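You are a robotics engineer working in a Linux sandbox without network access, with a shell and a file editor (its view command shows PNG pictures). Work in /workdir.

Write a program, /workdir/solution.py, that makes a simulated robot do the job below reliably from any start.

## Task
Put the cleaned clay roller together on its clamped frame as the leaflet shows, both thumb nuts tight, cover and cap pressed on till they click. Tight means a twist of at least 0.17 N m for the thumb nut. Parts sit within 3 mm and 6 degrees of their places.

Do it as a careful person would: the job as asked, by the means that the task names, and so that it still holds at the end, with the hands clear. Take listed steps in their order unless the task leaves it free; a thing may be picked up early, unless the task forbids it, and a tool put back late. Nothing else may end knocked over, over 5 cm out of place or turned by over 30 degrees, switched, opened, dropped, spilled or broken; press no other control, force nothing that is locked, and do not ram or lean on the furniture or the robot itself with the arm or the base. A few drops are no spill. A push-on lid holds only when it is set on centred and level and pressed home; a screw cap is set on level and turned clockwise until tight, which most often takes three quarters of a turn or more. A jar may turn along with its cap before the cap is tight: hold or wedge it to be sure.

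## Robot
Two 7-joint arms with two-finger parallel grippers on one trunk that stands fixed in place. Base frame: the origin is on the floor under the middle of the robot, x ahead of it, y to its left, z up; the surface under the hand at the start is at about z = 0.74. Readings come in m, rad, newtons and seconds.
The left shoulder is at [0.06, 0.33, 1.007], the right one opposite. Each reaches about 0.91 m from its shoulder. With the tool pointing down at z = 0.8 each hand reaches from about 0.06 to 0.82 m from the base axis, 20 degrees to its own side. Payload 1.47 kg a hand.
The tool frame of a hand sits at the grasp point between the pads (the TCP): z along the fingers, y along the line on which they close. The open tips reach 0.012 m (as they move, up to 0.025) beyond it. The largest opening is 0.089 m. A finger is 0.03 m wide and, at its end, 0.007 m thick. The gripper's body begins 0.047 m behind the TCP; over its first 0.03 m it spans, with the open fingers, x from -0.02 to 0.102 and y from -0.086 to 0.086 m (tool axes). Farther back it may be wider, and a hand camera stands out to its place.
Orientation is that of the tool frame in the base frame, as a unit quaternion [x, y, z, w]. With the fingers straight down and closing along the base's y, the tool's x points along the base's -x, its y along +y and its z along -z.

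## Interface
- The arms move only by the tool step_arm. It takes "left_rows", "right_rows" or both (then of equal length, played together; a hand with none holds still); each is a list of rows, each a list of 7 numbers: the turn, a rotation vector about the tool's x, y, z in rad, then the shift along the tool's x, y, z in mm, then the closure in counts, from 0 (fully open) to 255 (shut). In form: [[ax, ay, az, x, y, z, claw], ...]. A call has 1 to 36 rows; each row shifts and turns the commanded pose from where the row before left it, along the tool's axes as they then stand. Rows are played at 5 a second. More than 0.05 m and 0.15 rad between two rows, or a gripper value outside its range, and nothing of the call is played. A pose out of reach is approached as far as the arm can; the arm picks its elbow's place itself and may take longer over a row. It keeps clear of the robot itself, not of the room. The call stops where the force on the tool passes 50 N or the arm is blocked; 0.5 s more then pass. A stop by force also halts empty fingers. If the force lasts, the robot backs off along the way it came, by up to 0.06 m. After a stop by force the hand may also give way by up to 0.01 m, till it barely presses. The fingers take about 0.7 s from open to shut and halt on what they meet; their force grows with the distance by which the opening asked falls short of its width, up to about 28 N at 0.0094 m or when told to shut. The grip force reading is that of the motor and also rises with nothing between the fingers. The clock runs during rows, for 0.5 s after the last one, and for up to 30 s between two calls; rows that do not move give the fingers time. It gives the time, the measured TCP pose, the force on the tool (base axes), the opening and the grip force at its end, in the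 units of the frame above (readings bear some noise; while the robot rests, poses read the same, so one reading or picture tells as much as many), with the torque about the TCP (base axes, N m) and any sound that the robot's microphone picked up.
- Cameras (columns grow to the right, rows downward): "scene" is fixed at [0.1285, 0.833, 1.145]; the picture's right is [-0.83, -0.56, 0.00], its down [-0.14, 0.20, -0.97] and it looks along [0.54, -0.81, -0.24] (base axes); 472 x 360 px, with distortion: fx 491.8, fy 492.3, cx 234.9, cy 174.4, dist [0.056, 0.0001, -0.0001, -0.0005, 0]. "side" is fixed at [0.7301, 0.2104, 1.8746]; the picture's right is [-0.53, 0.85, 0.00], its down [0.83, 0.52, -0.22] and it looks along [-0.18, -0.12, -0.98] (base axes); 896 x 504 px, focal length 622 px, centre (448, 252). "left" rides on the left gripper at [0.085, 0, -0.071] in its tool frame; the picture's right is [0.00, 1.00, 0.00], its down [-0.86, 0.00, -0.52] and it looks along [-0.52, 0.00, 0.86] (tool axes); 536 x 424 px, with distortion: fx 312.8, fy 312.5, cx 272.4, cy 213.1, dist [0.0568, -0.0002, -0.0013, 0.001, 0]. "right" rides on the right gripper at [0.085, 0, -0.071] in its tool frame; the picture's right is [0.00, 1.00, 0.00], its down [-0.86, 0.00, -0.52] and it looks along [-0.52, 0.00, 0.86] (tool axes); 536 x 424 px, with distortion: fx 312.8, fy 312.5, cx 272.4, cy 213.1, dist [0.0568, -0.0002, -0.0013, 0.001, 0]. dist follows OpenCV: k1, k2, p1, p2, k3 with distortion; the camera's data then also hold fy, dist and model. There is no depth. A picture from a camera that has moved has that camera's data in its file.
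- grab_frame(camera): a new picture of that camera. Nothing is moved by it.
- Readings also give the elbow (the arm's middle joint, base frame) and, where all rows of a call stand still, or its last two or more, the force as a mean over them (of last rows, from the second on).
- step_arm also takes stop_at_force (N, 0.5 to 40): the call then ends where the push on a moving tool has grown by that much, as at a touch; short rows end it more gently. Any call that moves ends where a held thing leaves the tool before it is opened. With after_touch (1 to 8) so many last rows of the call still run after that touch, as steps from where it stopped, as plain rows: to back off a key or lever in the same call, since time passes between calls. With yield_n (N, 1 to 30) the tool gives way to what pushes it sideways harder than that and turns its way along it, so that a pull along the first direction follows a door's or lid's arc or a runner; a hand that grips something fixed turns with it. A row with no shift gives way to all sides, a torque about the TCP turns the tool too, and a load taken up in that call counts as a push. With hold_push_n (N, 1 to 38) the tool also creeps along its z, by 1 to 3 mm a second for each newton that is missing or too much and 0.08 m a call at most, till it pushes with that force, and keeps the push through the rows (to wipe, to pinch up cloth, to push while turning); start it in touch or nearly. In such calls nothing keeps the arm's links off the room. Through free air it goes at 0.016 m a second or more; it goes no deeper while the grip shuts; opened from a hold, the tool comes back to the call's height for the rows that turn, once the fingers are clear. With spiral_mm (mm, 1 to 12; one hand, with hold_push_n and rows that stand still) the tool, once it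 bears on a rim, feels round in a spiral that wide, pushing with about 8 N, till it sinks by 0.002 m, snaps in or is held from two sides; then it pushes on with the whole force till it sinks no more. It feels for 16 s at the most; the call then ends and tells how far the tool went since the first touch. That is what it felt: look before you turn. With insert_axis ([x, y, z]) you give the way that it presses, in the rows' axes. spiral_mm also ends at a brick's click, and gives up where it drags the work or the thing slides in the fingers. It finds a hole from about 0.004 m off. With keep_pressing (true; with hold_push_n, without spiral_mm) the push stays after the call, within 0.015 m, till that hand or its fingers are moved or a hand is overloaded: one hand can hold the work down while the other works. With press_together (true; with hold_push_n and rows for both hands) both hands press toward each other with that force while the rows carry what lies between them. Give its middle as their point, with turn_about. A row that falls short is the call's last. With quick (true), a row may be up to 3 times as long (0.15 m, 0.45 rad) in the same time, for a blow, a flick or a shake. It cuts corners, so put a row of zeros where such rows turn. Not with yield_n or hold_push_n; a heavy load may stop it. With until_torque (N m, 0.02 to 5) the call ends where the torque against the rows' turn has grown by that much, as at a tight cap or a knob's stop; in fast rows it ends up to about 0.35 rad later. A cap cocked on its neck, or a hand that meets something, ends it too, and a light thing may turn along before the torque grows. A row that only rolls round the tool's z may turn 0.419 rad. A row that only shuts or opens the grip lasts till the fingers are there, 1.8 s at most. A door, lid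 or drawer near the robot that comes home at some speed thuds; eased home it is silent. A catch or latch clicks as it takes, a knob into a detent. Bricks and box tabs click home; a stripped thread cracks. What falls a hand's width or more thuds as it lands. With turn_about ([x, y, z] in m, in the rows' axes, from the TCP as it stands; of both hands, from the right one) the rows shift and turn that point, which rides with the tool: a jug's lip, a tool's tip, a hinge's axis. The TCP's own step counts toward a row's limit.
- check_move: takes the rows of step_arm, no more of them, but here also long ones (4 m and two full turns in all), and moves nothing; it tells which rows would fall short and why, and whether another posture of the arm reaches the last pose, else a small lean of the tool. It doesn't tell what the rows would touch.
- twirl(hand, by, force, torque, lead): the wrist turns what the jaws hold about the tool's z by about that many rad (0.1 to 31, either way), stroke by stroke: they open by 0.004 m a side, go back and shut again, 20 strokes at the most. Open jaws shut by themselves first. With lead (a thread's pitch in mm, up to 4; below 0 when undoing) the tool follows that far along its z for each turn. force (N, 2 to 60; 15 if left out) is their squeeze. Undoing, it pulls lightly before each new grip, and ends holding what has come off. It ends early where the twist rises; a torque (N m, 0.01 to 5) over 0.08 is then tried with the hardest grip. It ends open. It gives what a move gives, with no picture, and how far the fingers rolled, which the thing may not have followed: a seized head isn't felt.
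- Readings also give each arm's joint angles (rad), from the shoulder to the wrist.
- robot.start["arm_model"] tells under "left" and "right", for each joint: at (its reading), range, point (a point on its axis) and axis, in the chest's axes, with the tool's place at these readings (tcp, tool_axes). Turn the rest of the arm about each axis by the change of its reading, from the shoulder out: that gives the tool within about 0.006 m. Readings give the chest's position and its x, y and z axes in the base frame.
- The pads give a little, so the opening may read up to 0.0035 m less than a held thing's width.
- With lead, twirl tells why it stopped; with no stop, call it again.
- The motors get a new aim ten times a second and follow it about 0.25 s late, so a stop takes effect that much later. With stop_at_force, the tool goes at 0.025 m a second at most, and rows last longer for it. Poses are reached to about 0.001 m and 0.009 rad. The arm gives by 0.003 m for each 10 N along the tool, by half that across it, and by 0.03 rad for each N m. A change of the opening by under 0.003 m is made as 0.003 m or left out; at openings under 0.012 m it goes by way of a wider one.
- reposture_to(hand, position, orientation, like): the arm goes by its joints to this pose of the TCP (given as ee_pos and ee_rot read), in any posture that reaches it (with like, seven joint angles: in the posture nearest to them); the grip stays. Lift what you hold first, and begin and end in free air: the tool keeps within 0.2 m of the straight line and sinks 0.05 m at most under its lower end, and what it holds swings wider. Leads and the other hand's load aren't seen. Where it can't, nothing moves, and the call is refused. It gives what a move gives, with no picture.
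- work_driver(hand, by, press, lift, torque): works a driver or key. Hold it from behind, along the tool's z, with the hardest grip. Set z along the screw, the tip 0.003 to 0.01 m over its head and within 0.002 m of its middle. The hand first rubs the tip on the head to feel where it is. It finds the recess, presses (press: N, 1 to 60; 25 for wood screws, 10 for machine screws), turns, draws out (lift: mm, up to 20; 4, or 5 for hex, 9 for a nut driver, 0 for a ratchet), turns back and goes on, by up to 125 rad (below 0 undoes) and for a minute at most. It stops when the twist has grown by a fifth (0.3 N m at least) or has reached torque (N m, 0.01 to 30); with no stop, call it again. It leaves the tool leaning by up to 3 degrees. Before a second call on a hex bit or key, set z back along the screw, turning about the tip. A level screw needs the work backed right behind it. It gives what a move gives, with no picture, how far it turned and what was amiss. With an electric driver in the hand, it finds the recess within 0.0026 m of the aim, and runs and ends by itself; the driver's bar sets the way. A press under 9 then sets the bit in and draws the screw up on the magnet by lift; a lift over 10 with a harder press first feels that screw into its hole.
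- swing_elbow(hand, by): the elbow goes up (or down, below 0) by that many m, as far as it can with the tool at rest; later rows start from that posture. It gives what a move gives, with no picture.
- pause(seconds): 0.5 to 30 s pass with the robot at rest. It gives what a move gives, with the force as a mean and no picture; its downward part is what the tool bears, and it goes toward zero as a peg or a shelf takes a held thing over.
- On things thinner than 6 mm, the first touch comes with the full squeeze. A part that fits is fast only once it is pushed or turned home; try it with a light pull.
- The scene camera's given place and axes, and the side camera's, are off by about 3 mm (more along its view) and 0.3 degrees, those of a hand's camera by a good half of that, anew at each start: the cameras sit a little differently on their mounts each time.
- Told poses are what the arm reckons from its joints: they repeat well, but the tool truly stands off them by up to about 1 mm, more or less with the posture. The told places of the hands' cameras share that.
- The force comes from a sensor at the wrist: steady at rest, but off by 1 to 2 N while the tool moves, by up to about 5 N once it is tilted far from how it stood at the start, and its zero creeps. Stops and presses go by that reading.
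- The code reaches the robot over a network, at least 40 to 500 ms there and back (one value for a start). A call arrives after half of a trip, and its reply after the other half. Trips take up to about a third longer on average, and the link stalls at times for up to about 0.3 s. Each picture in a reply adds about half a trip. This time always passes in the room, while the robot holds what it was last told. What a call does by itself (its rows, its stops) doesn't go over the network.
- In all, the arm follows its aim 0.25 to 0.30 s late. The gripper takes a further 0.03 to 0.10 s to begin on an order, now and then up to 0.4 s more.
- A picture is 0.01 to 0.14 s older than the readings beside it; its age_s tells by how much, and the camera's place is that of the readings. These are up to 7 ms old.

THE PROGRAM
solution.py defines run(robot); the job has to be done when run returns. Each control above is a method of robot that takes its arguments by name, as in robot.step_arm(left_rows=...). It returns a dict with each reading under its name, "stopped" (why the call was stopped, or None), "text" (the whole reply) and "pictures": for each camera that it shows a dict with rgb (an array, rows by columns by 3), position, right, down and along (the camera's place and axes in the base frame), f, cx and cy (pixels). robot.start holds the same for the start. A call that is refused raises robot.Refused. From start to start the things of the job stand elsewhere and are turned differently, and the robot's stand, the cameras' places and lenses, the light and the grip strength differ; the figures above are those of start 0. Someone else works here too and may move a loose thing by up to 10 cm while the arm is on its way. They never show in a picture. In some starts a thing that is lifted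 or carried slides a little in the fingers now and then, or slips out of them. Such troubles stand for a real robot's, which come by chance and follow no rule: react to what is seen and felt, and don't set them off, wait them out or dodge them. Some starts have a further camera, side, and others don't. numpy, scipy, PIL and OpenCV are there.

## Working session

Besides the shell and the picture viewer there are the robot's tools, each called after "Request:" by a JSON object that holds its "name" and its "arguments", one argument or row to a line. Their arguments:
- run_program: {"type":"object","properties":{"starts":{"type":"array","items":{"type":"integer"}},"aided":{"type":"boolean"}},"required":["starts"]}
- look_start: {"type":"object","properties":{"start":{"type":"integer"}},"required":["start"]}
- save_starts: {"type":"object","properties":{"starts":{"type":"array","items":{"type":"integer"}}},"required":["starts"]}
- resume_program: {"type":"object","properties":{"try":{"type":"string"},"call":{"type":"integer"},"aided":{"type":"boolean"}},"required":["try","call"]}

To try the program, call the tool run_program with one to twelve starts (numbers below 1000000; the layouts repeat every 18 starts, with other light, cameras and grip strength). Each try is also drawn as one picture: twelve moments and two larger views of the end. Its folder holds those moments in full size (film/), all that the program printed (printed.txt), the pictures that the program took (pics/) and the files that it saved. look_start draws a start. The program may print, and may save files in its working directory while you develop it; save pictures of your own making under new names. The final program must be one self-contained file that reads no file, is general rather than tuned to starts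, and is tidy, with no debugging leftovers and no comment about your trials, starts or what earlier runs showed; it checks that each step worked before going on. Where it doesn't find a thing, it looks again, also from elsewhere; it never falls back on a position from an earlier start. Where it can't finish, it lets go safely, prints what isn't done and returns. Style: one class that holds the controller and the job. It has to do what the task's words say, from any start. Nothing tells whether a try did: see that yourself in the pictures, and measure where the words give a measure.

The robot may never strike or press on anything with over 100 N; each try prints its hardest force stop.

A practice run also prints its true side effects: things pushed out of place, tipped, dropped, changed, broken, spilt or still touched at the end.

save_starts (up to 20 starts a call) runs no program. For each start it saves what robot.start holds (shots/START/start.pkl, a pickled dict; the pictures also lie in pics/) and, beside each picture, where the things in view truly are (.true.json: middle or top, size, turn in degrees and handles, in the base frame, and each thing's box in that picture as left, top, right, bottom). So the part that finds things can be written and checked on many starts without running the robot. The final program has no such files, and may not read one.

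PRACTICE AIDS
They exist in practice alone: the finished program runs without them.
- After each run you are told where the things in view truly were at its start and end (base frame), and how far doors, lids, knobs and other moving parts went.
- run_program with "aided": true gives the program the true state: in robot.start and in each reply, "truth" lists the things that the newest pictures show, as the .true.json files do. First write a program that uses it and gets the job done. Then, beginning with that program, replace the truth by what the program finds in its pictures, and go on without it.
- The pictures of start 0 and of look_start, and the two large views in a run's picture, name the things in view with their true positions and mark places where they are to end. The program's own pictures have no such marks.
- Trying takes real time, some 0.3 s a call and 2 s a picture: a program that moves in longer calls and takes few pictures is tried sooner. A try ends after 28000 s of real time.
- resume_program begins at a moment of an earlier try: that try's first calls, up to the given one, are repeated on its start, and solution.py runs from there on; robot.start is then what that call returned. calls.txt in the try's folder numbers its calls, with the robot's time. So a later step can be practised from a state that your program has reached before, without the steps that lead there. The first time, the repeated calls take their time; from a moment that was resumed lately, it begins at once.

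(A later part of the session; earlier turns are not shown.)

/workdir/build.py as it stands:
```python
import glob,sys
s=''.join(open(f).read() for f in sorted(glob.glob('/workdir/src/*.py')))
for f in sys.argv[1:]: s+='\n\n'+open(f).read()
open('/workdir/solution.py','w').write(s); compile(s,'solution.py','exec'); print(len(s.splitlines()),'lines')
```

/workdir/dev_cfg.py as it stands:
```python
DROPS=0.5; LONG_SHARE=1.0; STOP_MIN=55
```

```bash
cd /workdir && cat src/p_handle.py; cat dev_base.py dev_log.py
```

```text
    # ------------------------------------------------------------ handling

    def recheck(self, part, shots):
        """Settles a part's pose from close by; a part that has moved or gone calls for a new plan."""
        model, others, expected, certain = part.model, self.others(part), part.pose, part.state == 'certain'
        if certain:
            pose = fit(model, expected, shots, (1, 1, 0.3, 0.5, 0.5, 0.5), others=others)[0]
            score = weigh(model, pose, shots[-1:], others)
        else:
            score, pose = best_of(examine(model, expected, shots[-1:], others, reach) for reach in (0, 5))
            pose = examine(model, pose, shots, others, 0)[1]
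        area = apply(expected, model.centre), 110 + model.radius
        found = locate(model, shots[-1:], others, model.stances, area) if score < SURE else []
        rivals = [(merit, place) for merit, place in found if apart(model, place, expected) > 12 * certain
                  and merit > max(score + (0.15 if certain or place[:3, 2] @ pose[:3, 2] > 0 else 0.05), LIKELY)]
        if rivals or score < DOUBTFUL and not certain:
            part.pose, part.state = best_of(rivals)[1] if rivals else expected, 'doubtful'
            raise Setback('it is not where it was seen')
        if score > DOUBTFUL:
            part.pose = pose
        if apart(model, part.pose, expected) > 8 or angle_between(part.pose, expected) > 14:
            part.state = 'doubtful' if lean(part.pose) > 20 and not certain else part.state
            raise Setback('it lies otherwise than planned')

    def pick(self, part, leg):
        hand, model = leg.hand, part.model
        self.ready_fingers(hand, leg.width + SLACK)
        goal = part.pose @ leg.grasp
        hover = max(HOVER, apply(part.pose, model.cloud)[:, 2].max() + 40 - goal[2, 3])
        self.travel(hand, shift(z=hover) @ goal, then=[goal])
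        shots = [self.snap(hand)]
        self.recheck(part, shots)
        self.glide(hand, shift(z=25) @ part.pose @ leg.grasp, stride=10, stop_at_force=7)
        shots.append(self.snap(hand))
        self.recheck(part, shots)
        goal = part.pose @ leg.grasp
        if (slack_of(self.shoulders[hand], shift(z=HOVER) @ goal) < 4
                or hand_room(goal, leg.width + SNUG, self.obstacles(part), 0.5) is None):
            raise Setback('it lies otherwise than planned')
        part.state, part.fast = 'doubtful', False
        self.settle(hand, shift(z=22) @ goal)
        if self.lower(hand, goal[2, 3]) > 2:
            raise self.mishap(hand, goal, 'the fingers met something beside it')
        self.settle(hand, goal, 0.6)
        offset = apply(inverse(self.tool(hand)), goal[:3, 3]) * (1, 0, 1)
        self.set_opening(hand, 0)
        if not -4 < self.opening(hand) - leg.width < 2:
            self.set_opening(hand, leg.width + SLACK)
            raise self.mishap(hand, goal, 'the fingers missed it')
        part.grasp, part.width, part.state = leg.grasp @ shift(*-offset), self.opening(hand), 'held'
        self.loads[hand] = part
        self.inspect_load(hand, carried=False)
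        part.first_grasp = part.grasp
        self.rise(hand, 40)

    def holding(self, hand):
        return bool(self.loads[hand]) and self.claws[hand] > 250 and self.opening(hand) > 3

    def inspect_load(self, hand, carried=True):
        """Sees how the part sits in the fingers, and gives the picture. As long as it stands, its height
        is known; once it has been carried, it can only have slid up or down, or have swung."""
        part = self.loads[hand]
        shifted = abs(self.opening(hand) - part.width) > 2
        if shifted:
            self.call('pause', seconds=1)
        if not self.holding(hand):
            raise Setback('it has slipped out')
        model, shot = part.model, self.snap(hand)
        pose, pivot, across = shot.tool @ inverse(part.grasp), part.grasp[:3, 3], shot.tool[:3, 1]
        level = unit(np.cross(across, Z))
        axes = np.c_[level, across, np.cross(level, across)]
        turns = (0.3, 1.2, 0.3) + 3 * bool(model.symmetry) * np.abs(pose[:3, 2] @ axes)
        spread = (0.3, 0.3, 1.5, *turns) if carried else (1.5, 0.5, 0.3, *turns)
        starts = [pose] * carried
        if carried and model.weight and lean(part.pose) > 45:
            starts += [nudged(pose, np.r_[0 * Z, swing * across], shot.tool[:3, 3]) for swing in (-45, -25, 25, 45)]
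        starts = [polish(model, start, [shot], (1, 0, 10, 0, 14, 0), axes=axes, pivot=pivot) for start in starts]
        if shifted:
            starts += [start for start in (shift(z=-drop) @ pose for drop in range(3, 90, 3))
                       if fills(model, inverse(start) @ shot.tool, shot.opening)]
        if model is GEAR:
            starts += [pose @ turn(Z, yaw) for yaw in (-14, -7, 7, 14)]
        fits = [fit(model, start, [shot], spread, axes=axes, pivot=pivot) for start in (pose, *starts)]
        pose = max(fits, key=lambda pair: pair[1] + 0.08 * (pair is fits[0])
                   + fills(model, inverse(pair[0]) @ shot.tool, shot.opening))[0]
        part.grasp, part.width = inverse(pose) @ shot.tool, self.opening(hand)
        return shot

    def carry(self, hand, pose, height):
        """Takes the load to that height over a pose, making up for any slide, and gives a picture from there."""
        part = self.loads[hand]
        for attempt in range(3):
            if abs(self.opening(hand) - part.width) > 2:
                self.inspect_load(hand)
            try:
                self.travel(hand, shift(z=height) @ pose @ part.grasp, then=[pose @ part.grasp])
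            except Setback:
                if attempt == 2:
                    raise
            shot = self.inspect_load(hand)
            if distance(self.tool(hand), shift(z=height) @ pose @ part.grasp) < 15:
                return shot
        raise Setback('it keeps sliding')

    def release(self, hand):
        """Opens the fingers clear of the part's widest place near them, as far as there is room, and draws back."""
        part, tool, cloud = self.loads[hand], self.tool(hand), self.obstacles()
        near = cropped(apply(inverse(part.grasp), part.model.cloud), (-16, -25, -60),
                       (16, 25, tip_reach(part.width) + 3))
        wide = max(2 * np.abs(near[:, 1]).max(initial=0) + 7, part.width + SLACK + 1)
        self.set_opening(hand, next((opening for opening in np.arange(wide, part.width + SNUG, -1.5)
                                     if hand_room(tool, opening, cloud, 1) is not None), part.width + SNUG))
        part.pose, part.state, self.loads[hand] = tool @ inverse(part.grasp), 'doubtful', None
        self.rise(hand, 35)

    def set_down(self, hand, pose):
        part = self.loads[hand]
        self.carry(hand, pose, 45)
        goal = pose @ part.grasp
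        self.settle(hand, shift(z=22) @ goal)
        if self.lower(hand, goal[2, 3] - 3, force=4) > 9:
            self.push(hand, 10, [self.tool(hand)] * 3, spiral_mm=6)
            self.lower(hand, goal[2, 3] - 3, force=4)
        self.release(hand)
        part.pose = pose

    def touch(self, part, spot, ways=((0, np.zeros(3)),)):
        """Sets the shut fingers on that spot of a part. Gives the hand, and the best of these ways to go on."""
        hand, tool, way = self.fingertip(part, spot, ways)
        self.ready_fingers(hand, 0)
        self.travel(hand, shift(z=35) @ tool, then=[tool, shift(*way) @ tool])
        self.settle(hand, shift(z=12) @ tool)
        if not 1 < self.lower(hand, tool[2, 3] - 9, force=4) < 15:
            raise Setback('the fingers did not come down on it')
        return hand, way

    def drag_out(self, part):
        """Slides a low part that can't be held where it lies toward the open, under the fingertips."""
        points, part.state = apply(part.pose, part.model.cloud), 'doubtful'
        if np.ptp(points[:, 2]) > 45:
            raise self.give_up_on(part, 'it is out of reach')
        top = points[points[:, 2] > points[:, 2].max() - 1.5]
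        hand, way = self.touch(part, top.mean(0), self.ways_out(part))
        self.glide(hand, shift(*way) @ self.tool(hand), stride=5, stop_at_force=12)
        self.rise(hand, 35)
        part.pose = shift(*0.7 * way) @ part.pose

    def free_hands(self):
        """Puts back what the hands hold, or notes that it has been lost."""
        for hand, part in self.loads.items():
            if self.holding(hand):
                with contextlib.suppress(Setback, self.robot.Refused):
                    self.set_down(hand, part.pose)
            if self.loads[hand]:
                if self.holding(hand):
                    self.lower(hand, TABLE)
                self.release(hand)
                part.state = 'lost'

    # ------------------------------------------------------------ fitting

    def slide_in(self, hand, step, seat):
        """Lowers the part onto its seat, feeling for the way where it catches. Tells whether it got there,
        which takes a touch at the right height, with or without the slide that the part was seen to make."""
        part = self.loads[hand]
        self.settle(hand, shift(z=step.entry + 4) @ seat @ part.grasp)
        low, high = sorted((seat @ grasp)[2, 3] + UNSCREWED * (step.fixing == 'thread')
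                           for grasp in (part.grasp, part.first_grasp))
        for attempt in range(5):
            if attempt % 2:
                self.push(hand, 12, [self.tool(hand)] * 3, spiral_mm=3 + attempt // 2)
            elif attempt and step.model.symmetry and step.model is not PLATE:
                tool, axis = self.tool(hand), (self.tool(hand) @ inverse(part.grasp))[:3, 3]
                swing = 12 * attempt if step.model is not COVER else 4
                self.push(hand, 6, [nudged(tool, np.r_[0, 0, 0, 0, 0, swing * np.sin(phase)], axis)
                                    for phase in np.linspace(0, 2 * np.pi, 36)])
            if not self.holding(hand):
                break
            left = self.lower(hand, low - 8)
            if self.tool(hand)[2, 3] < high + 2.3:
                return left > 3
        return False

    def screw_tight(self, hand):
        """Turns the nut down until it is tight; one that binds on its way is taken off again."""
        self.push(hand, 6)
        rolled = 0.0
        for _ in range(6):
            text = self.call('twirl', hand=hand, by=31, force=20, torque=0.24, lead=1.25)['text']
            rolled += float(re.search(r'rolled: (\S+)', text)[1])
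            if 'torque asked for' in text:
                break
        else:
            return False
        if rolled < THREAD_TURNS:
            for _ in range(int(rolled / 15) + 2):
                self.call('twirl', hand=hand, by=-31, force=40, torque=0.6, lead=-1.25)
                if self.opening(hand) < self.loads[hand].width + 3:
                    self.inspect_load(hand)
                    raise Setback('it binds on the thread')
        return rolled >= THREAD_TURNS

    def click_home(self, hand, clicks):
        """Presses ever harder, and tells whether the click was heard."""
        for force in (16, 24, 32):
            if self.clicks == clicks:
                self.push(hand, force)
        self.rise(hand, 4)
        return self.clicks > clicks

    def is_seated(self, hand, part, step, seat):
        """Looks whether the part sits where it belongs."""
        model, shot = part.model, self.snap(hand)
        others = neighbours(model, seat, self.others(part))
        spread = (1, 1, 0.7, 1, 1, 3 if model.symmetry else 0)
        fits = [fit(model, shift(z=z) @ seat, [shot], spread, others=others) for z in (0, 4, 8, step.entry)]
        part.pose, support = max(fits, key=lambda pair: pair[1] + 0.06 * (pair is fits[0]))
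        return at_seat(model, part.pose, seat) and credit(model, part.pose, [shot], support, others) > 0.2

    def install(self, part, step, leg):
        """Takes the held part to its seat, makes it fast, lets go and checks it."""
        hand, place, clicks = leg.hand, inverse(self.frame.pose) @ leg.target, self.clicks
        for _ in range(3):
            shot = self.carry(hand, self.frames[hand] @ place, step.entry + 22)
            seat = fit(FRAME, self.frames[hand], [shot], (1, 1, 0.3, 0.1, 0.1, 0.15),
                       others=[*self.others(self.frame), (part.model, shot.tool @ inverse(part.grasp))])[0] @ place
            if self.slide_in(hand, step, seat):
                break
        else:
            raise self.mishap(hand, seat @ part.grasp, 'it does not go in')
        if step.fixing == 'push':
            self.push(hand, 10)
        part.fast = (self.click_home(hand, clicks) if step.fixing == 'click'
                     else self.screw_tight(hand) if step.fixing == 'thread' else True)
        self.release(hand)
        seated = self.is_seated(hand, part, step, seat)
        if step.fixing == 'click' and not part.fast and distance(part.pose, seat) < 6:
            spot = apply(part.pose, (0, 7 * (part.model is COVER), part.model.high[2]))
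            part.fast = self.click_home(self.touch(part, spot)[0], clicks)
        if not part.fast or not seated and step.fixing not in ('click', 'thread'):
            raise Setback('it does not seem to be home')
        part.pose, part.state = self.frame.pose @ place, 'fixed'
import pickle,time,traceback
np.set_printoptions(precision=2,suppress=True,linewidth=200)
LOG=open('log.txt','w')
def log(*a): print(*a,file=LOG); LOG.flush()
class Spy:
    def __init__(s,robot): s._r=robot; s.out=[]; s.n=0; s.tag=''; s.st=dict(robot.start); s.truth=robot.start.get('truth')
    def __getattr__(s,name):
        f=getattr(s._r,name)
        if name in('start','Refused'): return f
        def g(**k):
            s.n+=1
            try: o=f(**k)
            except s._r.Refused as e: log(f'#{s.n}',name,'REFUSED',e); raise
            if o.get('truth'): s.truth=o['truth']
            if name=='grab_frame':
                c=k['camera']; p=dict(o['pictures'][c]); p.update(hand=c,tag=s.tag,st={a:v for a,v in s.st.items() if a not in('pictures','text','truth','arm_model')},truth=o.get('truth')); s.out.append(p); log(f'#{s.n} snap',len(s.out)-1,c,s.tag)
            elif name=='check_move':
                if 'short' in o['text']: log(f'#{s.n} check',o['text'])
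            else:
                s.st.update(o); hs=[k['hand']] if 'hand' in k else [h for h in HANDS if h+'_rows' in k]
                args={a:(len(b) if a.endswith('rows') else np.round(b,2).tolist() if isinstance(b,(list,float)) else b) for a,b in k.items() if a not in('hand','position','orientation','like')}
                extra=[l for l in o['text'].split('\n') if not l.startswith(('left_','right_','chest','clock','left joints','right joints'))]
                for h in hs: log(f'#{s.n}',name if name!='step_arm' else '',' '.join(f'{a}={b}' for a,b in args.items()),f"t={o['clock']}",np.array(o[h+'_ee_pos'])*1000,'F',o[h+'_ft_force'],'T',o[h+'_wrist_torque'],'w',round(o[h+'_opening']*1000,1),*(['q',np.degrees(o[h+'_joint angles']).round().astype(int).tolist()] if args.get(h+'_rows',99)>12 and len(args)==1 or name!='step_arm' else []),*(['|',*extra] if extra else []))
            return o
        return g
    def save(s): pickle.dump(s.out,open('shots.pkl','wb'))
NAMES={'roller bush':BUSH,'long roller':LONG_ROLLER,'short roller':SHORT_ROLLER,'spacer tube':TUBE,'roller side plate':PLATE,'thumb nut':NUT,'roller gear':GEAR,'gear cover':COVER,'roller hand crank':CRANK,'shaft cap':CAP,'roller parts board':BOARD}
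def true_pose(t):
    m=NAMES[t['name']]; T=shift(*np.array(t['centre'])*1000)@turn(Z,t['yaw'])
    if m is BOARD or not t['tilt']: T[2,3]=t['foot_top_z'][0]*1000; return T@shift(-m.centre[0],0,0)
    return T@shift(*-m.centre)
def in_frame(job,pose):
    T=inverse(job.frame.pose)@pose; return f'{T[:3,3]} yaw {heading(T):.1f} lean {lean(T):.1f}'
def tell_truth(job,model):
    for t in job.robot.truth or []:
        if NAMES.get(t['name']) is model: log('   TRUE',t['name'],in_frame(job,true_pose(t)),'tilt',t['tilt'])
def _wrap_fn(name,show):
    f=globals()[name]
    def g(*a,**k):
        r=f(*a,**k)
        if _DEPTH[0] and _DEPTH[0][-1] in _SHOW.get(name,()): log('     ',name,show(a,k,r))
        return r
    globals()[name]=g
_DEPTH=[[]]; _SHOW={'examine':('recheck',),'fit':('inspect_load','is_seated','install'),'weigh':('scrutinise','recheck')}
def _rel(a,k,r):
    ax=k.get('axes',np.eye(3)); pv=k.get('pivot'); pv=a[0].centre if pv is None else pv
    d=(apply(r[0],pv)-apply(a[1],pv))@ax; w=np.degrees(Rotation.from_matrix(r[0][:3,:3]@a[1][:3,:3].T).as_rotvec())@ax
    return f'{a[0].name} {r[1]:.2f} d{d} w{w}'
_wrap_fn('examine',lambda a,k,r:f'{r[0]:.2f} {apply(r[1],a[0].centre)} yaw {heading(r[1]):.0f} lean {lean(r[1]):.0f}')
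_wrap_fn('weigh',lambda a,k,r:f'{r:.2f} {apply(a[1],a[0].centre)} yaw {heading(a[1]):.0f} lean {lean(a[1]):.0f}')
_wrap_fn('fit',_rel)
def _truth_of(job,model,pose):
    c=[t for t in job.robot.truth or [] if NAMES.get(t['name']) is model]
    if not c: return 'no truth'
    t=min(c,key=lambda t:np.linalg.norm(np.array(t['centre'])*1000-apply(pose,model.centre)))
    e=apply(pose,model.centre)-np.array(t['centre'])*1000
    return f"ERR {e} yaw {wrapped(heading(pose)-t['yaw'],model.symmetry or 360) if model.symmetry else 0:.1f} lean {lean(pose):.1f} true tilt {t['tilt']} foot {t['foot_top_z'][0]*1000-740:.0f}"
DROPS=globals().get('DROPS',0.0)
STOP_MIN=globals().get('STOP_MIN',600)
class Abort(Exception): pass
class Dev(RollerAssembly):
    drop_in=None
    def __init__(self,robot):
        super().__init__(robot); self.t0=time.time()
        self.seed=[int(abs(robot.start['right_ee_pos'][1])*1e4),int(robot.start['pictures']['left']['f']*100)]; rng=np.random.default_rng(self.seed)
        self.long=DROPS and rng.random()<LONG_SHARE
        if DROPS and not self.long and rng.random()<0.5:
            for k in (2,3): a=15*int(rng.integers(-3,4)); LEAFLET[k].seat=LEAFLET[k].seat@turn(Z,a); log('YAW',k,a)
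        log('MODE long',self.long)
    def search(self,thing):
        if DROPS and thing.hunts>=2: raise Abort('hunts')
        super().search(thing)
    def advance(self,*a,**k):
        if time.time()-self.t0>STOP_MIN*60: raise Abort('time')
        super().advance(*a,**k)
    def accomplish(self,step):
        k=LEAFLET.index(step); rng=self.rng=np.random.default_rng([k,*self.seed])
        if self.long and k>6: raise Abort('long mode done')
        self.drop_in=bool(rng.random()<DROPS*(1.3*(2<=k<=6) if self.long else 0.4 if k<2 else k>6))
        super().accomplish(step)
    def play(self,hand,poses,**options):
        if self.drop_in and self.loads[hand] and _DEPTH[0][-1]=='carry' and len(poses)>8 and not options:
            self.drop_in=False; k=int(self.rng.integers(1,min(len(poses)-3,19)))
            rows=rows_along([self.tool(hand),*poses[:k+3]],255)
            for r in rows[k:]: r[6]=int(max((OPEN-self.loads[hand].width-16)/0.35,0))
            log('  INJECT drop at',poses[k][:3,3]); reply=dict(self.call('step_arm',**{hand+'_rows':rows})); self.call('pause',seconds=0.6); self.set_opening(hand,0)
            reply['stopped']='dropped'; return reply
        return super().play(hand,poses,**options)
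def _wrap(name,before=None,after=None):
    f=getattr(Dev,name)
    def g(self,*a,**k):
        _DEPTH[0].append(name); t0=time.time()
        if before: before(self,*a,**k)
        try: r=f(self,*a,**k)
        except Setback as e: log('  !!',name,e); raise
        finally: _DEPTH[0].pop()
        if after: after(self,r,time.time()-t0,*a,**k)
        return r
    setattr(Dev,name,g)
def _state(s):
    return dict(things=[(t.model.name,t.pose,t.state) for t in s.things],clutter=s.clutter,bare=s.bare,greys=dict(s.greys),mounts=dict(s.mounts),frames=dict(s.frames))
_STATES=[]
def _tag(s,part,step,direct=True):
    s.robot.tag=step.model.name; log('=====',LEAFLET.index(step),step.model.name,part.state,'t',s.readings['clock'],'adv',len(_STATES),time.strftime('%H:%M'))
    d=_state(s); d.update(part=s.things.index(part),step=LEAFLET.index(step),shot=len(s.robot.out),bare=None if _STATES else s.bare); _STATES.append(d)
_wrap('advance',_tag); _wrap('carry')
_wrap('plan',after=lambda s,r,dt,part,*a,**k:log('  plan',r.hand,f'{r.cost:.1f}','final' if r.final else f'stop {r.target[:3,3]} lean {[round(lean(q.pose)) for q in r.route[1:-1]]}','w',r.width,'tilt',[round(180-lean(q@r.grasp)) for q in (part.pose,r.target)],'yaw',[round(heading(q@r.grasp)) for q in (part.pose,r.target)],'tip',apply(r.grasp,(0,0,tip_reach(r.width))).round(1),f'{dt:.0f}s') if r else log('  !! plan none'))
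_wrap('recheck',after=lambda s,r,dt,part,shot:log('  recheck',_truth_of(s,part.model,part.pose)))
_wrap('scrutinise',after=lambda s,r,dt,part:log('  scrutiny',part.model.name,part.state,apply(part.pose,part.model.centre),_truth_of(s,part.model,part.pose),f'{dt:.0f}s'))
def _load(s,r,dt,hand,**k): p=s.loads[hand]; log('  inhand',_truth_of(s,p.model,r.tool@inverse(p.grasp)))
_wrap('inspect_load',after=_load); _wrap('pick'); _wrap('drag_out'); _wrap('screw_tight')
_wrap('touch',after=lambda s,r,dt,*a,**k:log('  touch',r,'tilt',180-lean(s.tool(r[0]))))
_wrap('install'); _wrap('search',after=lambda s,r,dt,t:log('  found',t.model.name,t.pose[:3,3],_truth_of(s,t.model,t.pose),f'{dt:.0f}s'))
_wrap('lower',after=lambda s,r,dt,*a,**k:log(f'  lower left {r:.1f}'))
_wrap('is_seated',after=lambda s,r,dt,hand,part,step,seat:log('  seated',r,(inverse(seat)@part.pose)[:3,3],in_frame(s,part.pose),_truth_of(s,part.model,part.pose)))
_wrap('survey',after=lambda s,r,dt:log('survey',f'{dt:.0f}s',[(t.model.name,t.state if t.pose is None else t.pose[:3,3].round().tolist()) for t in s.things],len(s.clutter)))
def run(robot):
    job=Dev(Spy(robot))
    try: job.work()
    except Abort as e: log('ABORT',e); print('ABORT',e)
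    except Exception: log(traceback.format_exc()); print(traceback.format_exc()[-400:])
    job.robot.save(); pickle.dump(_STATES,open('states.pkl','wb'))
```

```bash
cd /workdir && cat sm.sh lg.sh && python3 build.py dev_base.py dev_cfg.py dev_log.py && rm -rf src_bak022 && cp -r src src_bak022
```

```text
#!/bin/bash
# one line per run: setbacks and insertion trouble
for r in runs/$1_*; do python3 - $r <<'P'
import sys,re
L=open(sys.argv[1]+'/log.txt').read().split('\n'); out=[]; cur=''
for l in L:
    if l.startswith('====='): cur=l.split()[1]
    elif '!!' in l and ' install ' not in l or '!! install' in l and not (out and out[-1].endswith(l.split('install ')[1][-18:])): out.append(cur+':'+l.split(None,2)[2][-18:])
    elif 'spiral_mm' in l: out.append(cur+':spiral')
    elif 'hold_push_n=6' in l and '_rows=36' in l: out.append(cur+':wiggle')
    elif 'thud' in l: out.append(cur+':THUD')
    elif 'seated False' in l: out.append(cur+':unseated')
    elif 'Traceback' in l: out.append('CRASH')
    if 'passed' in l or 'blocked' in l: out.append(cur+':FORCE')
print(sys.argv[1][5:],f'last={cur}',*out)
P
done
#!/bin/bash
# compact log view: lg.sh run [from-pattern] [lines]
sed -n "/${2:-.}/,\$p" runs/$1/log.txt | grep -v -E " snap |^#[0-9]+  (left|right)_rows=[0-9]+ t=[^|]*$" | sed -E 's/insert_axis=\[[^]]*\] //; s/stopped in row [0-9]+ \((left|right) hand\): //; s/the force on the tool changed by as much as was asked/TOUCH/; s/; the commanded pose[^|]*//; s/(left|right)_rows=/r/; s/stop_at_force/saf/; s/ T \[[^]]*\]//; s/  +/ /g' | cut -c1-260 | head -${3:-60}
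2120 lines
```

Request:
{"name": "run_program", "arguments": {
  "starts": [300,302,304,305,308,310,311],
  "aided": true
}}

```text
start 300: the program ran to its end; ended at 1020 s after 416 calls; force stops 0; side effects: none; picture: runs/022_start300/film.png
truly, at the start (base frame, m): roller bush middle [0.381, 0.035, 0.748], turned -16.0 degrees; long roller middle [0.49, 0.158, 0.83], turned -83.0 degrees; roller gear middle [0.29, 0.132, 0.748], turned -62.0 degrees; roller bush middle [0.562, 0.279, 0.748], turned 88.0 degrees; short roller middle [0.482, 0.225, 0.818], turned -83.0 degrees; roller gear middle [0.471, -0.203, 0.748], turned -168.0 degrees; spacer tube middle [0.474, 0.291, 0.815], turned -83.0 degrees; spacer tube middle [0.374, 0.279, 0.815], turned -83.0 degrees; roller side plate middle [0.381, -0.124, 0.746], turned 96.0 degrees; roller hand crank middle [0.612, -0.061, 0.761], turned -121.0 degrees; thumb nut middle [0.42, 0.075, 0.748], turned -70.0 degrees; thumb nut middle [0.568, -0.191, 0.748], turned 90.0 degrees; gear cover middle [0.315, -0.256, 0.75], turned 26.0 degrees; shaft cap middle [0.314, 0.043, 0.748], turned -166.0 degrees; roller parts board middle [0.433, 0.216, 0.76], turned -83.0 degrees
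truly, at the end (base frame, m): roller bush middle [0.507, -0.107, 0.769], turned 20.0 degrees; long roller middle [0.483, -0.107, 0.847], turned 101.0 degrees; roller gear middle [0.29, 0.132, 0.748], turned -62.0 degrees; roller bush middle [0.483, -0.107, 0.769], turned -2.0 degrees; short roller middle [0.508, -0.107, 0.835], turned -2.0 degrees; roller gear middle [0.471, -0.203, 0.748], turned -168.0 degrees; spacer tube middle [0.508, -0.052, 0.824], turned -150.0 degrees; spacer tube middle [0.482, 0.002, 0.824], turned -59.0 degrees; roller side plate middle [0.495, -0.056, 0.885], turned -90.0 degrees; roller hand crank middle [0.612, -0.061, 0.761], turned -121.0 degrees; thumb nut middle [0.423, 0.05, 0.748], turned -74.0 degrees; thumb nut middle [0.568, -0.191, 0.748], turned 90.0 degrees; gear cover middle [0.315, -0.256, 0.75], turned 26.0 degrees; shaft cap middle [0.329, -0.019, 0.748], turned -157.0 degrees; roller leaflet middle [0.774, -0.056, 0.873], turned -95.0 degrees; roller parts board middle [0.433, 0.216, 0.76], turned -83.0 degrees
The bush needs another try: the fingers missed it.
The bush needs another try: a closer look does not show it.
The bush needs another try: it has slipped out.
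The long roller needs another try: it has slipped out.
The short roller needs another try: it has slipped out.
The side plate needs another try: it has slipped out.
ABORT long mode done

start 302: the program ran to its end; ended at 807 s after 349 calls; force stops 0; side effects: none; picture: runs/022_start302/film.png
truly, at the start (base frame, m): roller bush middle [0.457, 0.343, 0.748], turned 57.0 degrees; long roller middle [0.752, 0.29, 0.83], turned -82.0 degrees; roller gear middle [0.536, -0.095, 0.748], turned -179.0 degrees; roller bush middle [0.699, 0.014, 0.76], turned -147.0 degrees; short roller middle [0.743, 0.356, 0.818], turned -82.0 degrees; roller gear middle [0.425, -0.045, 0.748], turned 66.0 degrees; spacer tube middle [0.733, 0.423, 0.815], turned -82.0 degrees; spacer tube middle [0.634, 0.408, 0.815], turned -82.0 degrees; roller side plate middle [0.547, -0.29, 0.746], turned 152.0 degrees; roller hand crank middle [0.472, 0.033, 0.761], turned -167.0 degrees; thumb nut middle [0.548, 0.07, 0.748], turned 69.0 degrees; thumb nut middle [0.485, 0.215, 0.748], turned 69.0 degrees; gear cover middle [0.732, -0.08, 0.75], turned -37.0 degrees; shaft cap middle [0.486, 0.118, 0.748], turned -7.0 degrees
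truly, at the end (base frame, m): long roller middle [0.633, 0.043, 0.847], turned -46.0 degrees; roller gear middle [0.536, -0.095, 0.748], turned -179.0 degrees; roller bush middle [0.658, 0.043, 0.769], turned -116.0 degrees; short roller middle [0.658, 0.043, 0.835], turned -76.0 degrees; roller gear middle [0.425, -0.045, 0.748], turned 66.0 degrees; spacer tube middle [0.632, 0.152, 0.824], turned -120.0 degrees; spacer tube middle [0.658, 0.098, 0.824], turned 119.0 degrees; roller side plate middle [0.645, 0.094, 0.885], turned -90.0 degrees; roller hand crank middle [0.472, 0.033, 0.761], turned -167.0 degrees; thumb nut middle [0.548, 0.07, 0.748], turned 69.0 degrees; thumb nut middle [0.485, 0.215, 0.748], turned 69.0 degrees; gear cover middle [0.732, -0.08, 0.75], turned -37.0 degrees; shaft cap middle [0.486, 0.118, 0.748], turned -7.0 degrees; roller leaflet middle [0.927, 0.131, 0.873], turned -87.0 degrees; roller parts board middle [0.694, 0.347, 0.76], turned -82.0 degrees; wrapped clay bar middle [0.535, -0.61, 0.749], turned -82.0 degrees
truly, parts that move: pink mailer left inner wall turns from 90 (shut) to 0 (open) degrees: 0 at the start, 0 to 0 on the way, 0 at the end
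The spacer tube needs another try: it has slipped out.
The side plate needs another try: it has slipped out.
The side plate needs another try: it has slipped out.
ABORT long mode done

start 304: the program ran to its end; ended at 886 s after 391 calls; force stops 0; side effects: none; picture: runs/022_start304/film.png
truly, at the start (base frame, m): roller bush middle [0.536, -0.192, 0.76], turned -109.0 degrees; long roller middle [0.626, 0.044, 0.83], turned -94.0 degrees; roller gear middle [0.4, -0.312, 0.748], turned -28.0 degrees; roller bush middle [0.717, 0.033, 0.748], turned 129.0 degrees; short roller middle [0.631, 0.111, 0.818], turned -94.0 degrees; roller gear middle [0.385, -0.388, 0.748], turned -134.0 degrees; spacer tube middle [0.636, 0.178, 0.815], turned -94.0 degrees; spacer tube middle [0.536, 0.185, 0.815], turned -94.0 degrees; roller side plate middle [0.738, -0.503, 0.754], turned 104.0 degrees; roller hand crank middle [0.413, -0.151, 0.761], turned 111.0 degrees; thumb nut middle [0.465, -0.317, 0.748], turned 100.0 degrees; thumb nut middle [0.738, -0.066, 0.748], turned -33.0 degrees; gear cover middle [0.727, -0.167, 0.75], turned -34.0 degrees; shaft cap middle [0.5, -0.587, 0.748], turned -84.0 degrees; roller parts board middle [0.581, 0.112, 0.76], turned -94.0 degrees
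truly, at the end (base frame, m): roller bush middle [0.608, -0.207, 0.769], turned -51.0 degrees; long roller middle [0.583, -0.206, 0.847], turned -88.0 degrees; roller gear middle [0.4, -0.312, 0.748], turned -28.0 degrees; roller bush middle [0.583, -0.207, 0.769], turned -156.0 degrees; short roller middle [0.608, -0.207, 0.835], turned -170.0 degrees; roller gear middle [0.385, -0.388, 0.748], turned -134.0 degrees; spacer tube middle [0.582, -0.098, 0.824], turned -168.0 degrees; spacer tube middle [0.608, -0.152, 0.824], turned 119.0 degrees; roller side plate middle [0.595, -0.156, 0.885], turned -90.0 degrees; roller hand crank middle [0.413, -0.151, 0.761], turned 111.0 degrees; thumb nut middle [0.465, -0.317, 0.748], turned 100.0 degrees; thumb nut middle [0.738, -0.066, 0.748], turned -33.0 degrees; gear cover middle [0.727, -0.167, 0.75], turned -34.0 degrees; shaft cap middle [0.5, -0.587, 0.748], turned -84.0 degrees; roller leaflet middle [0.897, -0.152, 0.873], turned -86.0 degrees; roller parts board middle [0.581, 0.112, 0.76], turned -94.0 degrees
The short roller needs another try: it has slipped out.
The spacer tube needs another try: it is not where it was seen.
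The spacer tube needs another try: a closer look does not show it.
The spacer tube needs another try: it has slipped out.
The side plate needs another try: it has slipped out.
ABORT long mode done

start 305: the program ran to its end; ended at 750 s after 361 calls; force stops 0; side effects: none; picture: runs/022_start305/film.png
truly, at the start (base frame, m): roller bush middle [0.461, 0.338, 0.748], turned -149.0 degrees; long roller middle [0.683, 0.341, 0.83], turned -94.0 degrees; roller gear middle [0.745, -0.049, 0.748], turned -33.0 degrees; roller bush middle [0.775, 0.297, 0.748], turned -123.0 degrees; short roller middle [0.687, 0.408, 0.818], turned -94.0 degrees; roller gear middle [0.516, -0.219, 0.748], turned -82.0 degrees; spacer tube middle [0.692, 0.475, 0.815], turned -94.0 degrees; spacer tube middle [0.592, 0.482, 0.815], turned -94.0 degrees; roller side plate middle [0.681, -0.344, 0.746], turned -166.0 degrees; roller hand crank middle [0.547, -0.092, 0.761], turned -11.0 degrees; thumb nut middle [0.557, 0.162, 0.748], turned 56.0 degrees; thumb nut middle [0.457, 0.256, 0.748], turned -99.0 degrees; gear cover middle [0.806, 0.005, 0.75], turned -1.0 degrees; shaft cap middle [0.442, 0.124, 0.748], turned -56.0 degrees
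truly, at the end (base frame, m): roller bush middle [0.633, 0.043, 0.769], turned 165.0 degrees; long roller middle [0.633, 0.043, 0.847], turned -15.0 degrees; roller gear middle [0.745, -0.049, 0.748], turned -33.0 degrees; roller bush middle [0.658, 0.043, 0.769], turned -122.0 degrees; short roller middle [0.658, 0.043, 0.835], turned 176.0 degrees; roller gear middle [0.516, -0.219, 0.748], turned -82.0 degrees; spacer tube middle [0.658, 0.098, 0.824], turned -127.0 degrees; spacer tube middle [0.632, 0.152, 0.824], turned -168.0 degrees; roller side plate middle [0.645, 0.094, 0.885], turned -90.0 degrees; roller hand crank middle [0.547, -0.092, 0.761], turned -11.0 degrees; thumb nut middle [0.557, 0.162, 0.748], turned 56.0 degrees; thumb nut middle [0.457, 0.256, 0.748], turned -99.0 degrees; gear cover middle [0.489, 0.006, 0.75], turned 0.0 degrees; shaft cap middle [0.441, 0.121, 0.748], turned -57.0 degrees; roller leaflet middle [0.947, 0.073, 0.873], turned -90.0 degrees; cheek rest middle [0.715, -0.171, 0.746], turned -97.0 degrees
truly, parts that move: pink mailer left inner wall turns from 90 (shut) to 0 (open) degrees: 0 at the start, 0 to 0 on the way, 0 at the end
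The long roller needs another try: it has slipped out.
The short roller needs another try: it has slipped out.
The spacer tube needs another try: it has slipped out.
The side plate needs another try: it has slipped out.
ABORT long mode done

start 308: the program ran to its end; ended at 1074 s after 511 calls; force stops 0; side effects: none; picture: runs/022_start308/film.png
truly, at the start (base frame, m): roller bush middle [0.751, 0.211, 0.748], turned 45.0 degrees; long roller middle [0.767, 0.358, 0.83], turned -82.0 degrees; roller gear middle [0.698, -0.1, 0.748], turned -26.0 degrees; roller bush middle [0.481, 0.329, 0.748], turned -55.0 degrees; short roller middle [0.757, 0.424, 0.818], turned -82.0 degrees; roller gear middle [0.525, -0.242, 0.748], turned -95.0 degrees; spacer tube middle [0.748, 0.491, 0.815], turned -82.0 degrees; spacer tube middle [0.649, 0.476, 0.815], turned -82.0 degrees; roller side plate middle [0.665, -0.331, 0.746], turned -174.0 degrees; roller hand crank middle [0.5, -0.012, 0.761], turned -47.0 degrees; thumb nut middle [0.492, 0.137, 0.748], turned 80.0 degrees; thumb nut middle [0.566, 0.432, 0.748], turned -72.0 degrees; gear cover middle [0.46, -0.108, 0.75], turned 118.0 degrees; shaft cap middle [0.518, -0.305, 0.748], turned 13.0 degrees
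truly, at the end (base frame, m): roller bush middle [0.657, 0.043, 0.77], turned 150.0 degrees; long roller middle [0.633, 0.043, 0.847], turned 102.0 degrees; roller gear middle [0.698, -0.1, 0.748], turned -26.0 degrees; roller bush middle [0.633, 0.043, 0.769], turned -108.0 degrees; short roller middle [0.657, 0.044, 0.835], turned 103.0 degrees; roller gear middle [0.525, -0.242, 0.748], turned -95.0 degrees; spacer tube middle [0.632, 0.151, 0.824], turned -100.0 degrees; spacer tube middle [0.658, 0.098, 0.824], turned 119.0 degrees; roller side plate middle [0.645, 0.094, 0.885], turned -90.0 degrees; roller hand crank middle [0.5, -0.012, 0.761], turned -47.0 degrees; thumb nut middle [0.492, 0.137, 0.748], turned 80.0 degrees; thumb nut middle [0.566, 0.432, 0.748], turned -72.0 degrees; gear cover middle [0.46, -0.108, 0.75], turned 118.0 degrees; shaft cap middle [0.518, -0.305, 0.748], turned 13.0 degrees; roller leaflet middle [0.92, 0.02, 0.873], turned -79.0 degrees; cheek rest middle [0.714, -0.178, 0.746], turned -91.0 degrees
truly, parts that move: pink mailer left inner wall turns from 90 (shut) to 0 (open) degrees: 0 at the start, 0 to 0 on the way, 0 at the end
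The long roller needs another try: it has slipped out.
The short roller needs another try: it has slipped out.
The spacer tube needs another try: it has slipped out.
The spacer tube needs another try: a closer look does not show it.
The spacer tube needs another try: it has slipped out.
The side plate needs another try: it has slipped out.
The side plate needs another try: it has slipped out.
ABORT long mode done

start 310: the program ran to its end; ended at 565 s after 260 calls; force stops 0; side effects: none; picture: runs/022_start310/film.png
truly, at the start (base frame, m): roller bush middle [0.515, -0.002, 0.748], turned 115.0 degrees; long roller middle [0.663, 0.325, 0.83], turned -72.0 degrees; roller gear middle [0.438, -0.089, 0.748], turned -129.0 degrees; roller bush middle [0.689, 0.166, 0.748], turned -69.0 degrees; short roller middle [0.643, 0.389, 0.818], turned -72.0 degrees; roller gear middle [0.558, -0.162, 0.748], turned 87.0 degrees; spacer tube middle [0.622, 0.453, 0.815], turned -72.0 degrees; spacer tube middle [0.527, 0.423, 0.815], turned -72.0 degrees; roller side plate middle [0.696, -0.193, 0.758], turned -76.0 degrees; roller hand crank middle [0.517, -0.253, 0.761], turned -47.0 degrees; thumb nut middle [0.437, -0.15, 0.748], turned 95.0 degrees; thumb nut middle [0.509, 0.186, 0.748], turned -120.0 degrees; gear cover middle [0.422, 0.042, 0.75], turned -130.0 degrees; shaft cap middle [0.432, 0.134, 0.748], turned 120.0 degrees; roller parts board middle [0.596, 0.372, 0.76], turned -72.0 degrees
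truly, at the end (base frame, m): roller bush middle [0.607, -0.006, 0.769], turned -180.0 degrees; long roller middle [0.582, -0.006, 0.847], turned -90.0 degrees; roller gear middle [0.438, -0.089, 0.748], turned -129.0 degrees; roller bush middle [0.583, -0.007, 0.769], turned 157.0 degrees; short roller middle [0.607, -0.006, 0.835], turned -167.0 degrees; roller gear middle [0.558, -0.162, 0.748], turned 87.0 degrees; spacer tube middle [0.582, 0.102, 0.824], turned 43.0 degrees; spacer tube middle [0.608, 0.047, 0.824], turned -75.0 degrees; roller side plate middle [0.595, 0.044, 0.885], turned -90.0 degrees; roller hand crank middle [0.517, -0.253, 0.761], turned -47.0 degrees; thumb nut middle [0.437, -0.15, 0.748], turned 95.0 degrees; thumb nut middle [0.509, 0.186, 0.748], turned -120.0 degrees; gear cover middle [0.422, 0.042, 0.75], turned -130.0 degrees; shaft cap middle [0.432, 0.134, 0.748], turned 120.0 degrees; roller leaflet middle [0.906, 0.029, 0.873], turned -93.0 degrees; cheek rest middle [0.659, -0.209, 0.746], turned -57.0 degrees
The bush needs another try: it does not seem to be home.
The side plate needs another try: it has slipped out.
ABORT long mode done

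start 311: the program ran to its end; ended at 740 s after 351 calls; force stops 0; side effects: none; picture: runs/022_start311/film.png
truly, at the start (base frame, m): roller bush middle [0.662, 0.094, 0.748], turned -39.0 degrees; long roller middle [0.497, 0.2, 0.83], turned -96.0 degrees; roller gear middle [0.349, -0.318, 0.748], turned -117.0 degrees; roller bush middle [0.404, -0.048, 0.748], turned 64.0 degrees; short roller middle [0.504, 0.266, 0.818], turned -96.0 degrees; roller gear middle [0.367, -0.174, 0.748], turned -140.0 degrees; spacer tube middle [0.512, 0.333, 0.815], turned -96.0 degrees; spacer tube middle [0.412, 0.344, 0.815], turned -96.0 degrees; roller side plate middle [0.612, -0.251, 0.757], turned 40.0 degrees; roller hand crank middle [0.421, -0.315, 0.761], turned -94.0 degrees; thumb nut middle [0.375, -0.105, 0.748], turned 94.0 degrees; thumb nut middle [0.395, 0.12, 0.748], turned 164.0 degrees; gear cover middle [0.636, -0.045, 0.75], turned 18.0 degrees; shaft cap middle [0.664, -0.111, 0.748], turned 150.0 degrees; cheek rest middle [0.61, -0.285, 0.746], turned -90.0 degrees; roller parts board middle [0.454, 0.269, 0.76], turned -96.0 degrees
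truly, at the end (base frame, m): roller bush middle [0.533, -0.057, 0.769], turned 167.0 degrees; long roller middle [0.533, -0.057, 0.847], turned -90.0 degrees; roller gear middle [0.349, -0.318, 0.748], turned -117.0 degrees; roller bush middle [0.557, -0.057, 0.769], turned 154.0 degrees; short roller middle [0.558, -0.057, 0.835], turned -64.0 degrees; roller gear middle [0.367, -0.174, 0.748], turned -140.0 degrees; spacer tube middle [0.558, -0.002, 0.824], turned -47.0 degrees; spacer tube middle [0.532, 0.052, 0.824], turned -90.0 degrees; roller side plate middle [0.545, -0.006, 0.885], turned -90.0 degrees; roller hand crank middle [0.421, -0.315, 0.761], turned -94.0 degrees; thumb nut middle [0.375, -0.105, 0.748], turned 94.0 degrees; thumb nut middle [0.395, 0.12, 0.748], turned 164.0 degrees; gear cover middle [0.636, -0.045, 0.75], turned 18.0 degrees; shaft cap middle [0.664, -0.111, 0.748], turned 150.0 degrees; roller leaflet middle [0.836, 0.049, 0.873], turned -97.0 degrees; roller parts board middle [0.451, 0.272, 0.76], turned -98.0 degrees
The short roller needs another try: it has slipped out.
The spacer tube needs another try: it has slipped out.
The side plate needs another try: it has slipped out.
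ABORT long mode done
```

```bash
cd /workdir && ./sm.sh 022; ./lg.sh 022_start300 "===== 0" 60 | grep -v -E "weigh|examine|fit " | cut -c1-220 | head -40; echo; ./lg.sh 022_start310 "===== " 90 | grep -v -E "weigh|examine" | cut -c1-220 | head -60
```

```text
022_start300 last=6 0: fingers missed it 0:k does not show it 0:it has slipped out 0:it has slipped out 2:it has slipped out 2:it has slipped out 3:it has slipped out 3:it has slipped out 6:THUD 6:it has slipped out 6:it has slipped out
022_start302 last=6 1:spiral 2:spiral 2:wiggle 2:spiral 2:wiggle 4:it has slipped out 4:it has slipped out 6:it has slipped out 6:it has slipped out 6:it has slipped out 6:it has slipped out
022_start304 last=6 0:spiral 3:it has slipped out 3:it has slipped out 4: where it was seen 4: where it was seen 4:k does not show it 5:it has slipped out 5:it has slipped out 6:it has slipped out 6:it has slipped out 6:spiral
022_start305 last=6 1:spiral 2:it has slipped out 2:it has slipped out 3:THUD 3:it has slipped out 3:it has slipped out 4:it has slipped out 4:it has slipped out 5:spiral 6:it has slipped out 6:it has slipped out 6:spiral
022_start308 last=6 2:it has slipped out 2:it has slipped out 3:it has slipped out 3:it has slipped out 3:spiral 4:THUD 4:it has slipped out 4:it has slipped out 4:k does not show it 5:THUD 5:it has slipped out 5:it has slipped out 6:it has slipped out 6:it has slipped out 6:it has slipped out 6:it has slipped out
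022_start310 last=6 0:unseated 0:ot seem to be home 6:it has slipped out 6:it has slipped out
022_start311 last=6 1:spiral 3:THUD 3:it has slipped out 3:it has slipped out 3:spiral 4:it has slipped out 4:it has slipped out 6:it has slipped out 6:it has slipped out
===== 0 bush seen t 84.0 adv 0 06:31
 plan left 2.4 final w 19.0 tilt [0, 0] yaw [-135, 60] tip [ 0. 0. 10.7] 1s
 recheck ERR [ 0.3 -0.52 0.52] yaw 0.0 lean 0.2 true tilt 0 foot 0
#50 r8 saf=7 t=138.4 [381.2 34.4 800.2] F [-0.2, -0.1, 0.1] w 28.3
 recheck ERR [ 0.24 -0.46 0.55] yaw 0.0 lean 0.2 true tilt 0 foot 0
#55 r10 saf=7.0 t=146.8 [381. 34.5 775.6] F [-0.5, -0.3, 0.0] w 28.3
 lower left -0.1
 !! pick the fingers missed it
===== 0 bush doubtful t 149.7 adv 1 06:32
 !! scrutinise a closer look does not show it
===== 0 bush lost t 171.3 adv 2 06:32
 found bush [341.01 115.9 740. ] ERR [ 1.03 -1.12 0.5 ] yaw 0.0 lean 0.2 true tilt 0 foot 0 20s
 scrutiny bush certain [339.75 117.49 748.4 ] ERR [-0.25 0.49 0.4 ] yaw 0.0 lean 0.0 true tilt 0 foot 0 52s
===== 0 bush certain t 240.1 adv 3 06:33
 plan left 2.4 final w 19.0 tilt [0, 0] yaw [-165, 60] tip [ 0. 0. 10.7] 1s
#93 reposture_to t=268.0 [ 429.9 -619.8 1059.3] F [0.1, 0.0, 0.2] w 88.8 q [-35, -2, -3, 104, 0, 78, 0]

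===== 0 bush seen t 74.4 adv 0 06:31
 plan left 2.5 final w 19.0 tilt [0, 0] yaw [0, 60] tip [-5. 0. 10.7] 2s
#46 reposture_to t=114.8 [ 430.1 -620. 1060. ] F [-0.2, 0.2, 0.2] w 88.7 q [-33, -2, -5, 104, 0, 78, 0]
 recheck ERR [0.16 0.43 0.48] yaw 0.0 lean 0.0 true tilt 0 foot 0
#50 r8 saf=7 t=123.8 [510.8 -2.1 800.7] F [0.3, -0.1, -0.1] w 28.8
 recheck ERR [0.14 0.28 0.49] yaw 0.0 lean 0.0 true tilt 0 foot 0
#55 r10 saf=7.0 t=131.1 [510.6 -2.3 776.1] F [0.2, -0.2, 0.0] w 28.8
 lower left 0.4
 fit bush 0.65 d[-0.06 0.01 0.04] w[-0. -0.32 -0. ]
 inhand ERR [-0.06 0.61 -0.38] yaw 0.0 lean 0.3 true tilt 0 foot 0
 fit bush 0.60 d[-0.02 -0. 0.12] w[-0. -0.05 0. ]
 fit bush 0.49 d[-0.04 -0.13 0.51] w[-0.06 0.51 0.01]
 inhand ERR [-0.33 0.27 0.62] yaw 0.0 lean 0.2 true tilt 1 foot 52
 fit frame 0.73 d[ 0.15 -0.31 0.11] w[-0.01 -0. 0.03]
#67 r10 saf=7.0 t=150.2 [605.5 -12. 796.7] F [0.1, -0.1, 0.6] w 19.5 | TOUCH
 lower left 8.1
#68 r10 hold_push_n=10 t=152.9 [605.3 -12.1 796.6] F [-3.1, 2.9, 10.7] w 19.5
 fit bush 0.73 d[ 0.04 -0.14 0.2 ] w[-0.05 0.06 0. ]
 fit bush 0.82 d[ 0.96 1.57 -0.54] w[-0.09 0.12 0. ]
 fit bush 0.32 d[ 0.06 -0.04 -0.05] w[-0.03 0.05 -0. ]
 fit bush 0.30 d[ 0.3 0.33 -0.18] w[-0.06 0.03 0. ]
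 seated False [ 1.83 -0.03 3.45] [49.96 13.61 24.49] yaw 150.0 lean 0.1 ERR [1.49 2.34 2.89] yaw 0.0 lean 0.0 true tilt 0 foot 21
 !! install it does not seem to be home
===== 0 bush doubtful t 156.8 adv 1 06:31
 scrutiny bush certain [607.28 -7.59 768.97] ERR [ 0.28 0.41 -1.03] yaw 0.0 lean 0.1 true tilt 0 foot 21 45s
===== 1 bush seen t 193.2 adv 2 06:32
 plan left 3.7 final w 19.0 tilt [0, 0] yaw [-30, -165] tip [ 4.3 -2.5 9.2] 1s
 recheck ERR [-0.01 0.68 0.48] yaw 0.0 lean 0.2 true tilt 0 foot 0
#91 r8 saf=7 t=228.5 [692.6 164.9 799.1] F [0.3, 0.0, 0.1] w 29.5
 recheck ERR [-0. 0.65 0.51] yaw 0.0 lean 0.1 true tilt 0 foot 0
#96 r10 saf=7.0 t=235.7 [693.1 164.4 775.1] F [0.4, -0.1, 0.1] w 29.5
 lower left 0.9
 fit bush 0.67 d[-0.65 -0.04 -0.01] w[-0. -0.31 -0. ]
 inhand ERR [ 0.18 0.79 -0.17] yaw 0.0 lean 0.3 true tilt 0 foot 0
 fit bush 0.69 d[-0.02 0. 0.06] w[0.01 0.01 0. ]
 fit bush 0.47 d[-0.07 0.04 -1.19] w[0.03 0.62 0.01]
 inhand ERR [ 0.14 -0.27 1.02] yaw 0.0 lean 0.3 true tilt 0 foot 51
 fit frame 0.62 d[0.86 0.32 0.18] w[ 0.01 -0.03 0.01]
#106 r10 saf=7.0 t=254.2 [579.1 -8.2 795.8] F [-0.2, 0.3, 0.2] w 20.0 | TOUCH
 lower left 9.0
#107 r10 hold_push_n=10 t=256.9 [579.1 -8.3 795.7] F [-4.7, 4.3, 10.3] w 20.0
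 fit bush 0.72 d[ 0.15 -0.82 0.2 ] w[ 0.2 -0.31 0. ]
 fit bush 0.41 d[ 0.99 -0.55 0.23] w[0.02 0.17 0. ]
 fit bush 0.36 d[-0.76 -1.04 -0.35] w[ 0.08 0.03 -0. ]
 fit bush 0.31 d[-1.2 -0.85 -0.44] w[ 0.12 -0.13 -0. ]
 seated True [0.42 0.69 0.2 ] [ 51.66 -11.43 21.27] yaw -45.0 lean 0.4 ERR [ 0.39 -0.36 -0.37] yaw 0.0 lean 0.5 true tilt 0 foot 21
===== 2 long roller seen t 260.8 adv 3 06:33
 plan left 0.3 final w 22 tilt [0, 0] yaw [-117, -135] tip [-0. 0. 99.] 0s
 recheck ERR [ 0.23 1.56 -0.51] yaw -0.6 lean 0.1 true tilt 0 foot 6
#115 r12 saf=7 t=272.4 [663.4 326. 895.6] F [-0.1, 0.1, 0.3] w 31.5
 recheck ERR [ 0.38 1.52 -0.49] yaw -0.8 lean 0.1 true tilt 0 foot 6
#118 r10 saf=7.0 t=277.5 [663.2 326.9 869.6] F [0.0, -0.1, -0.3] w 31.5
```

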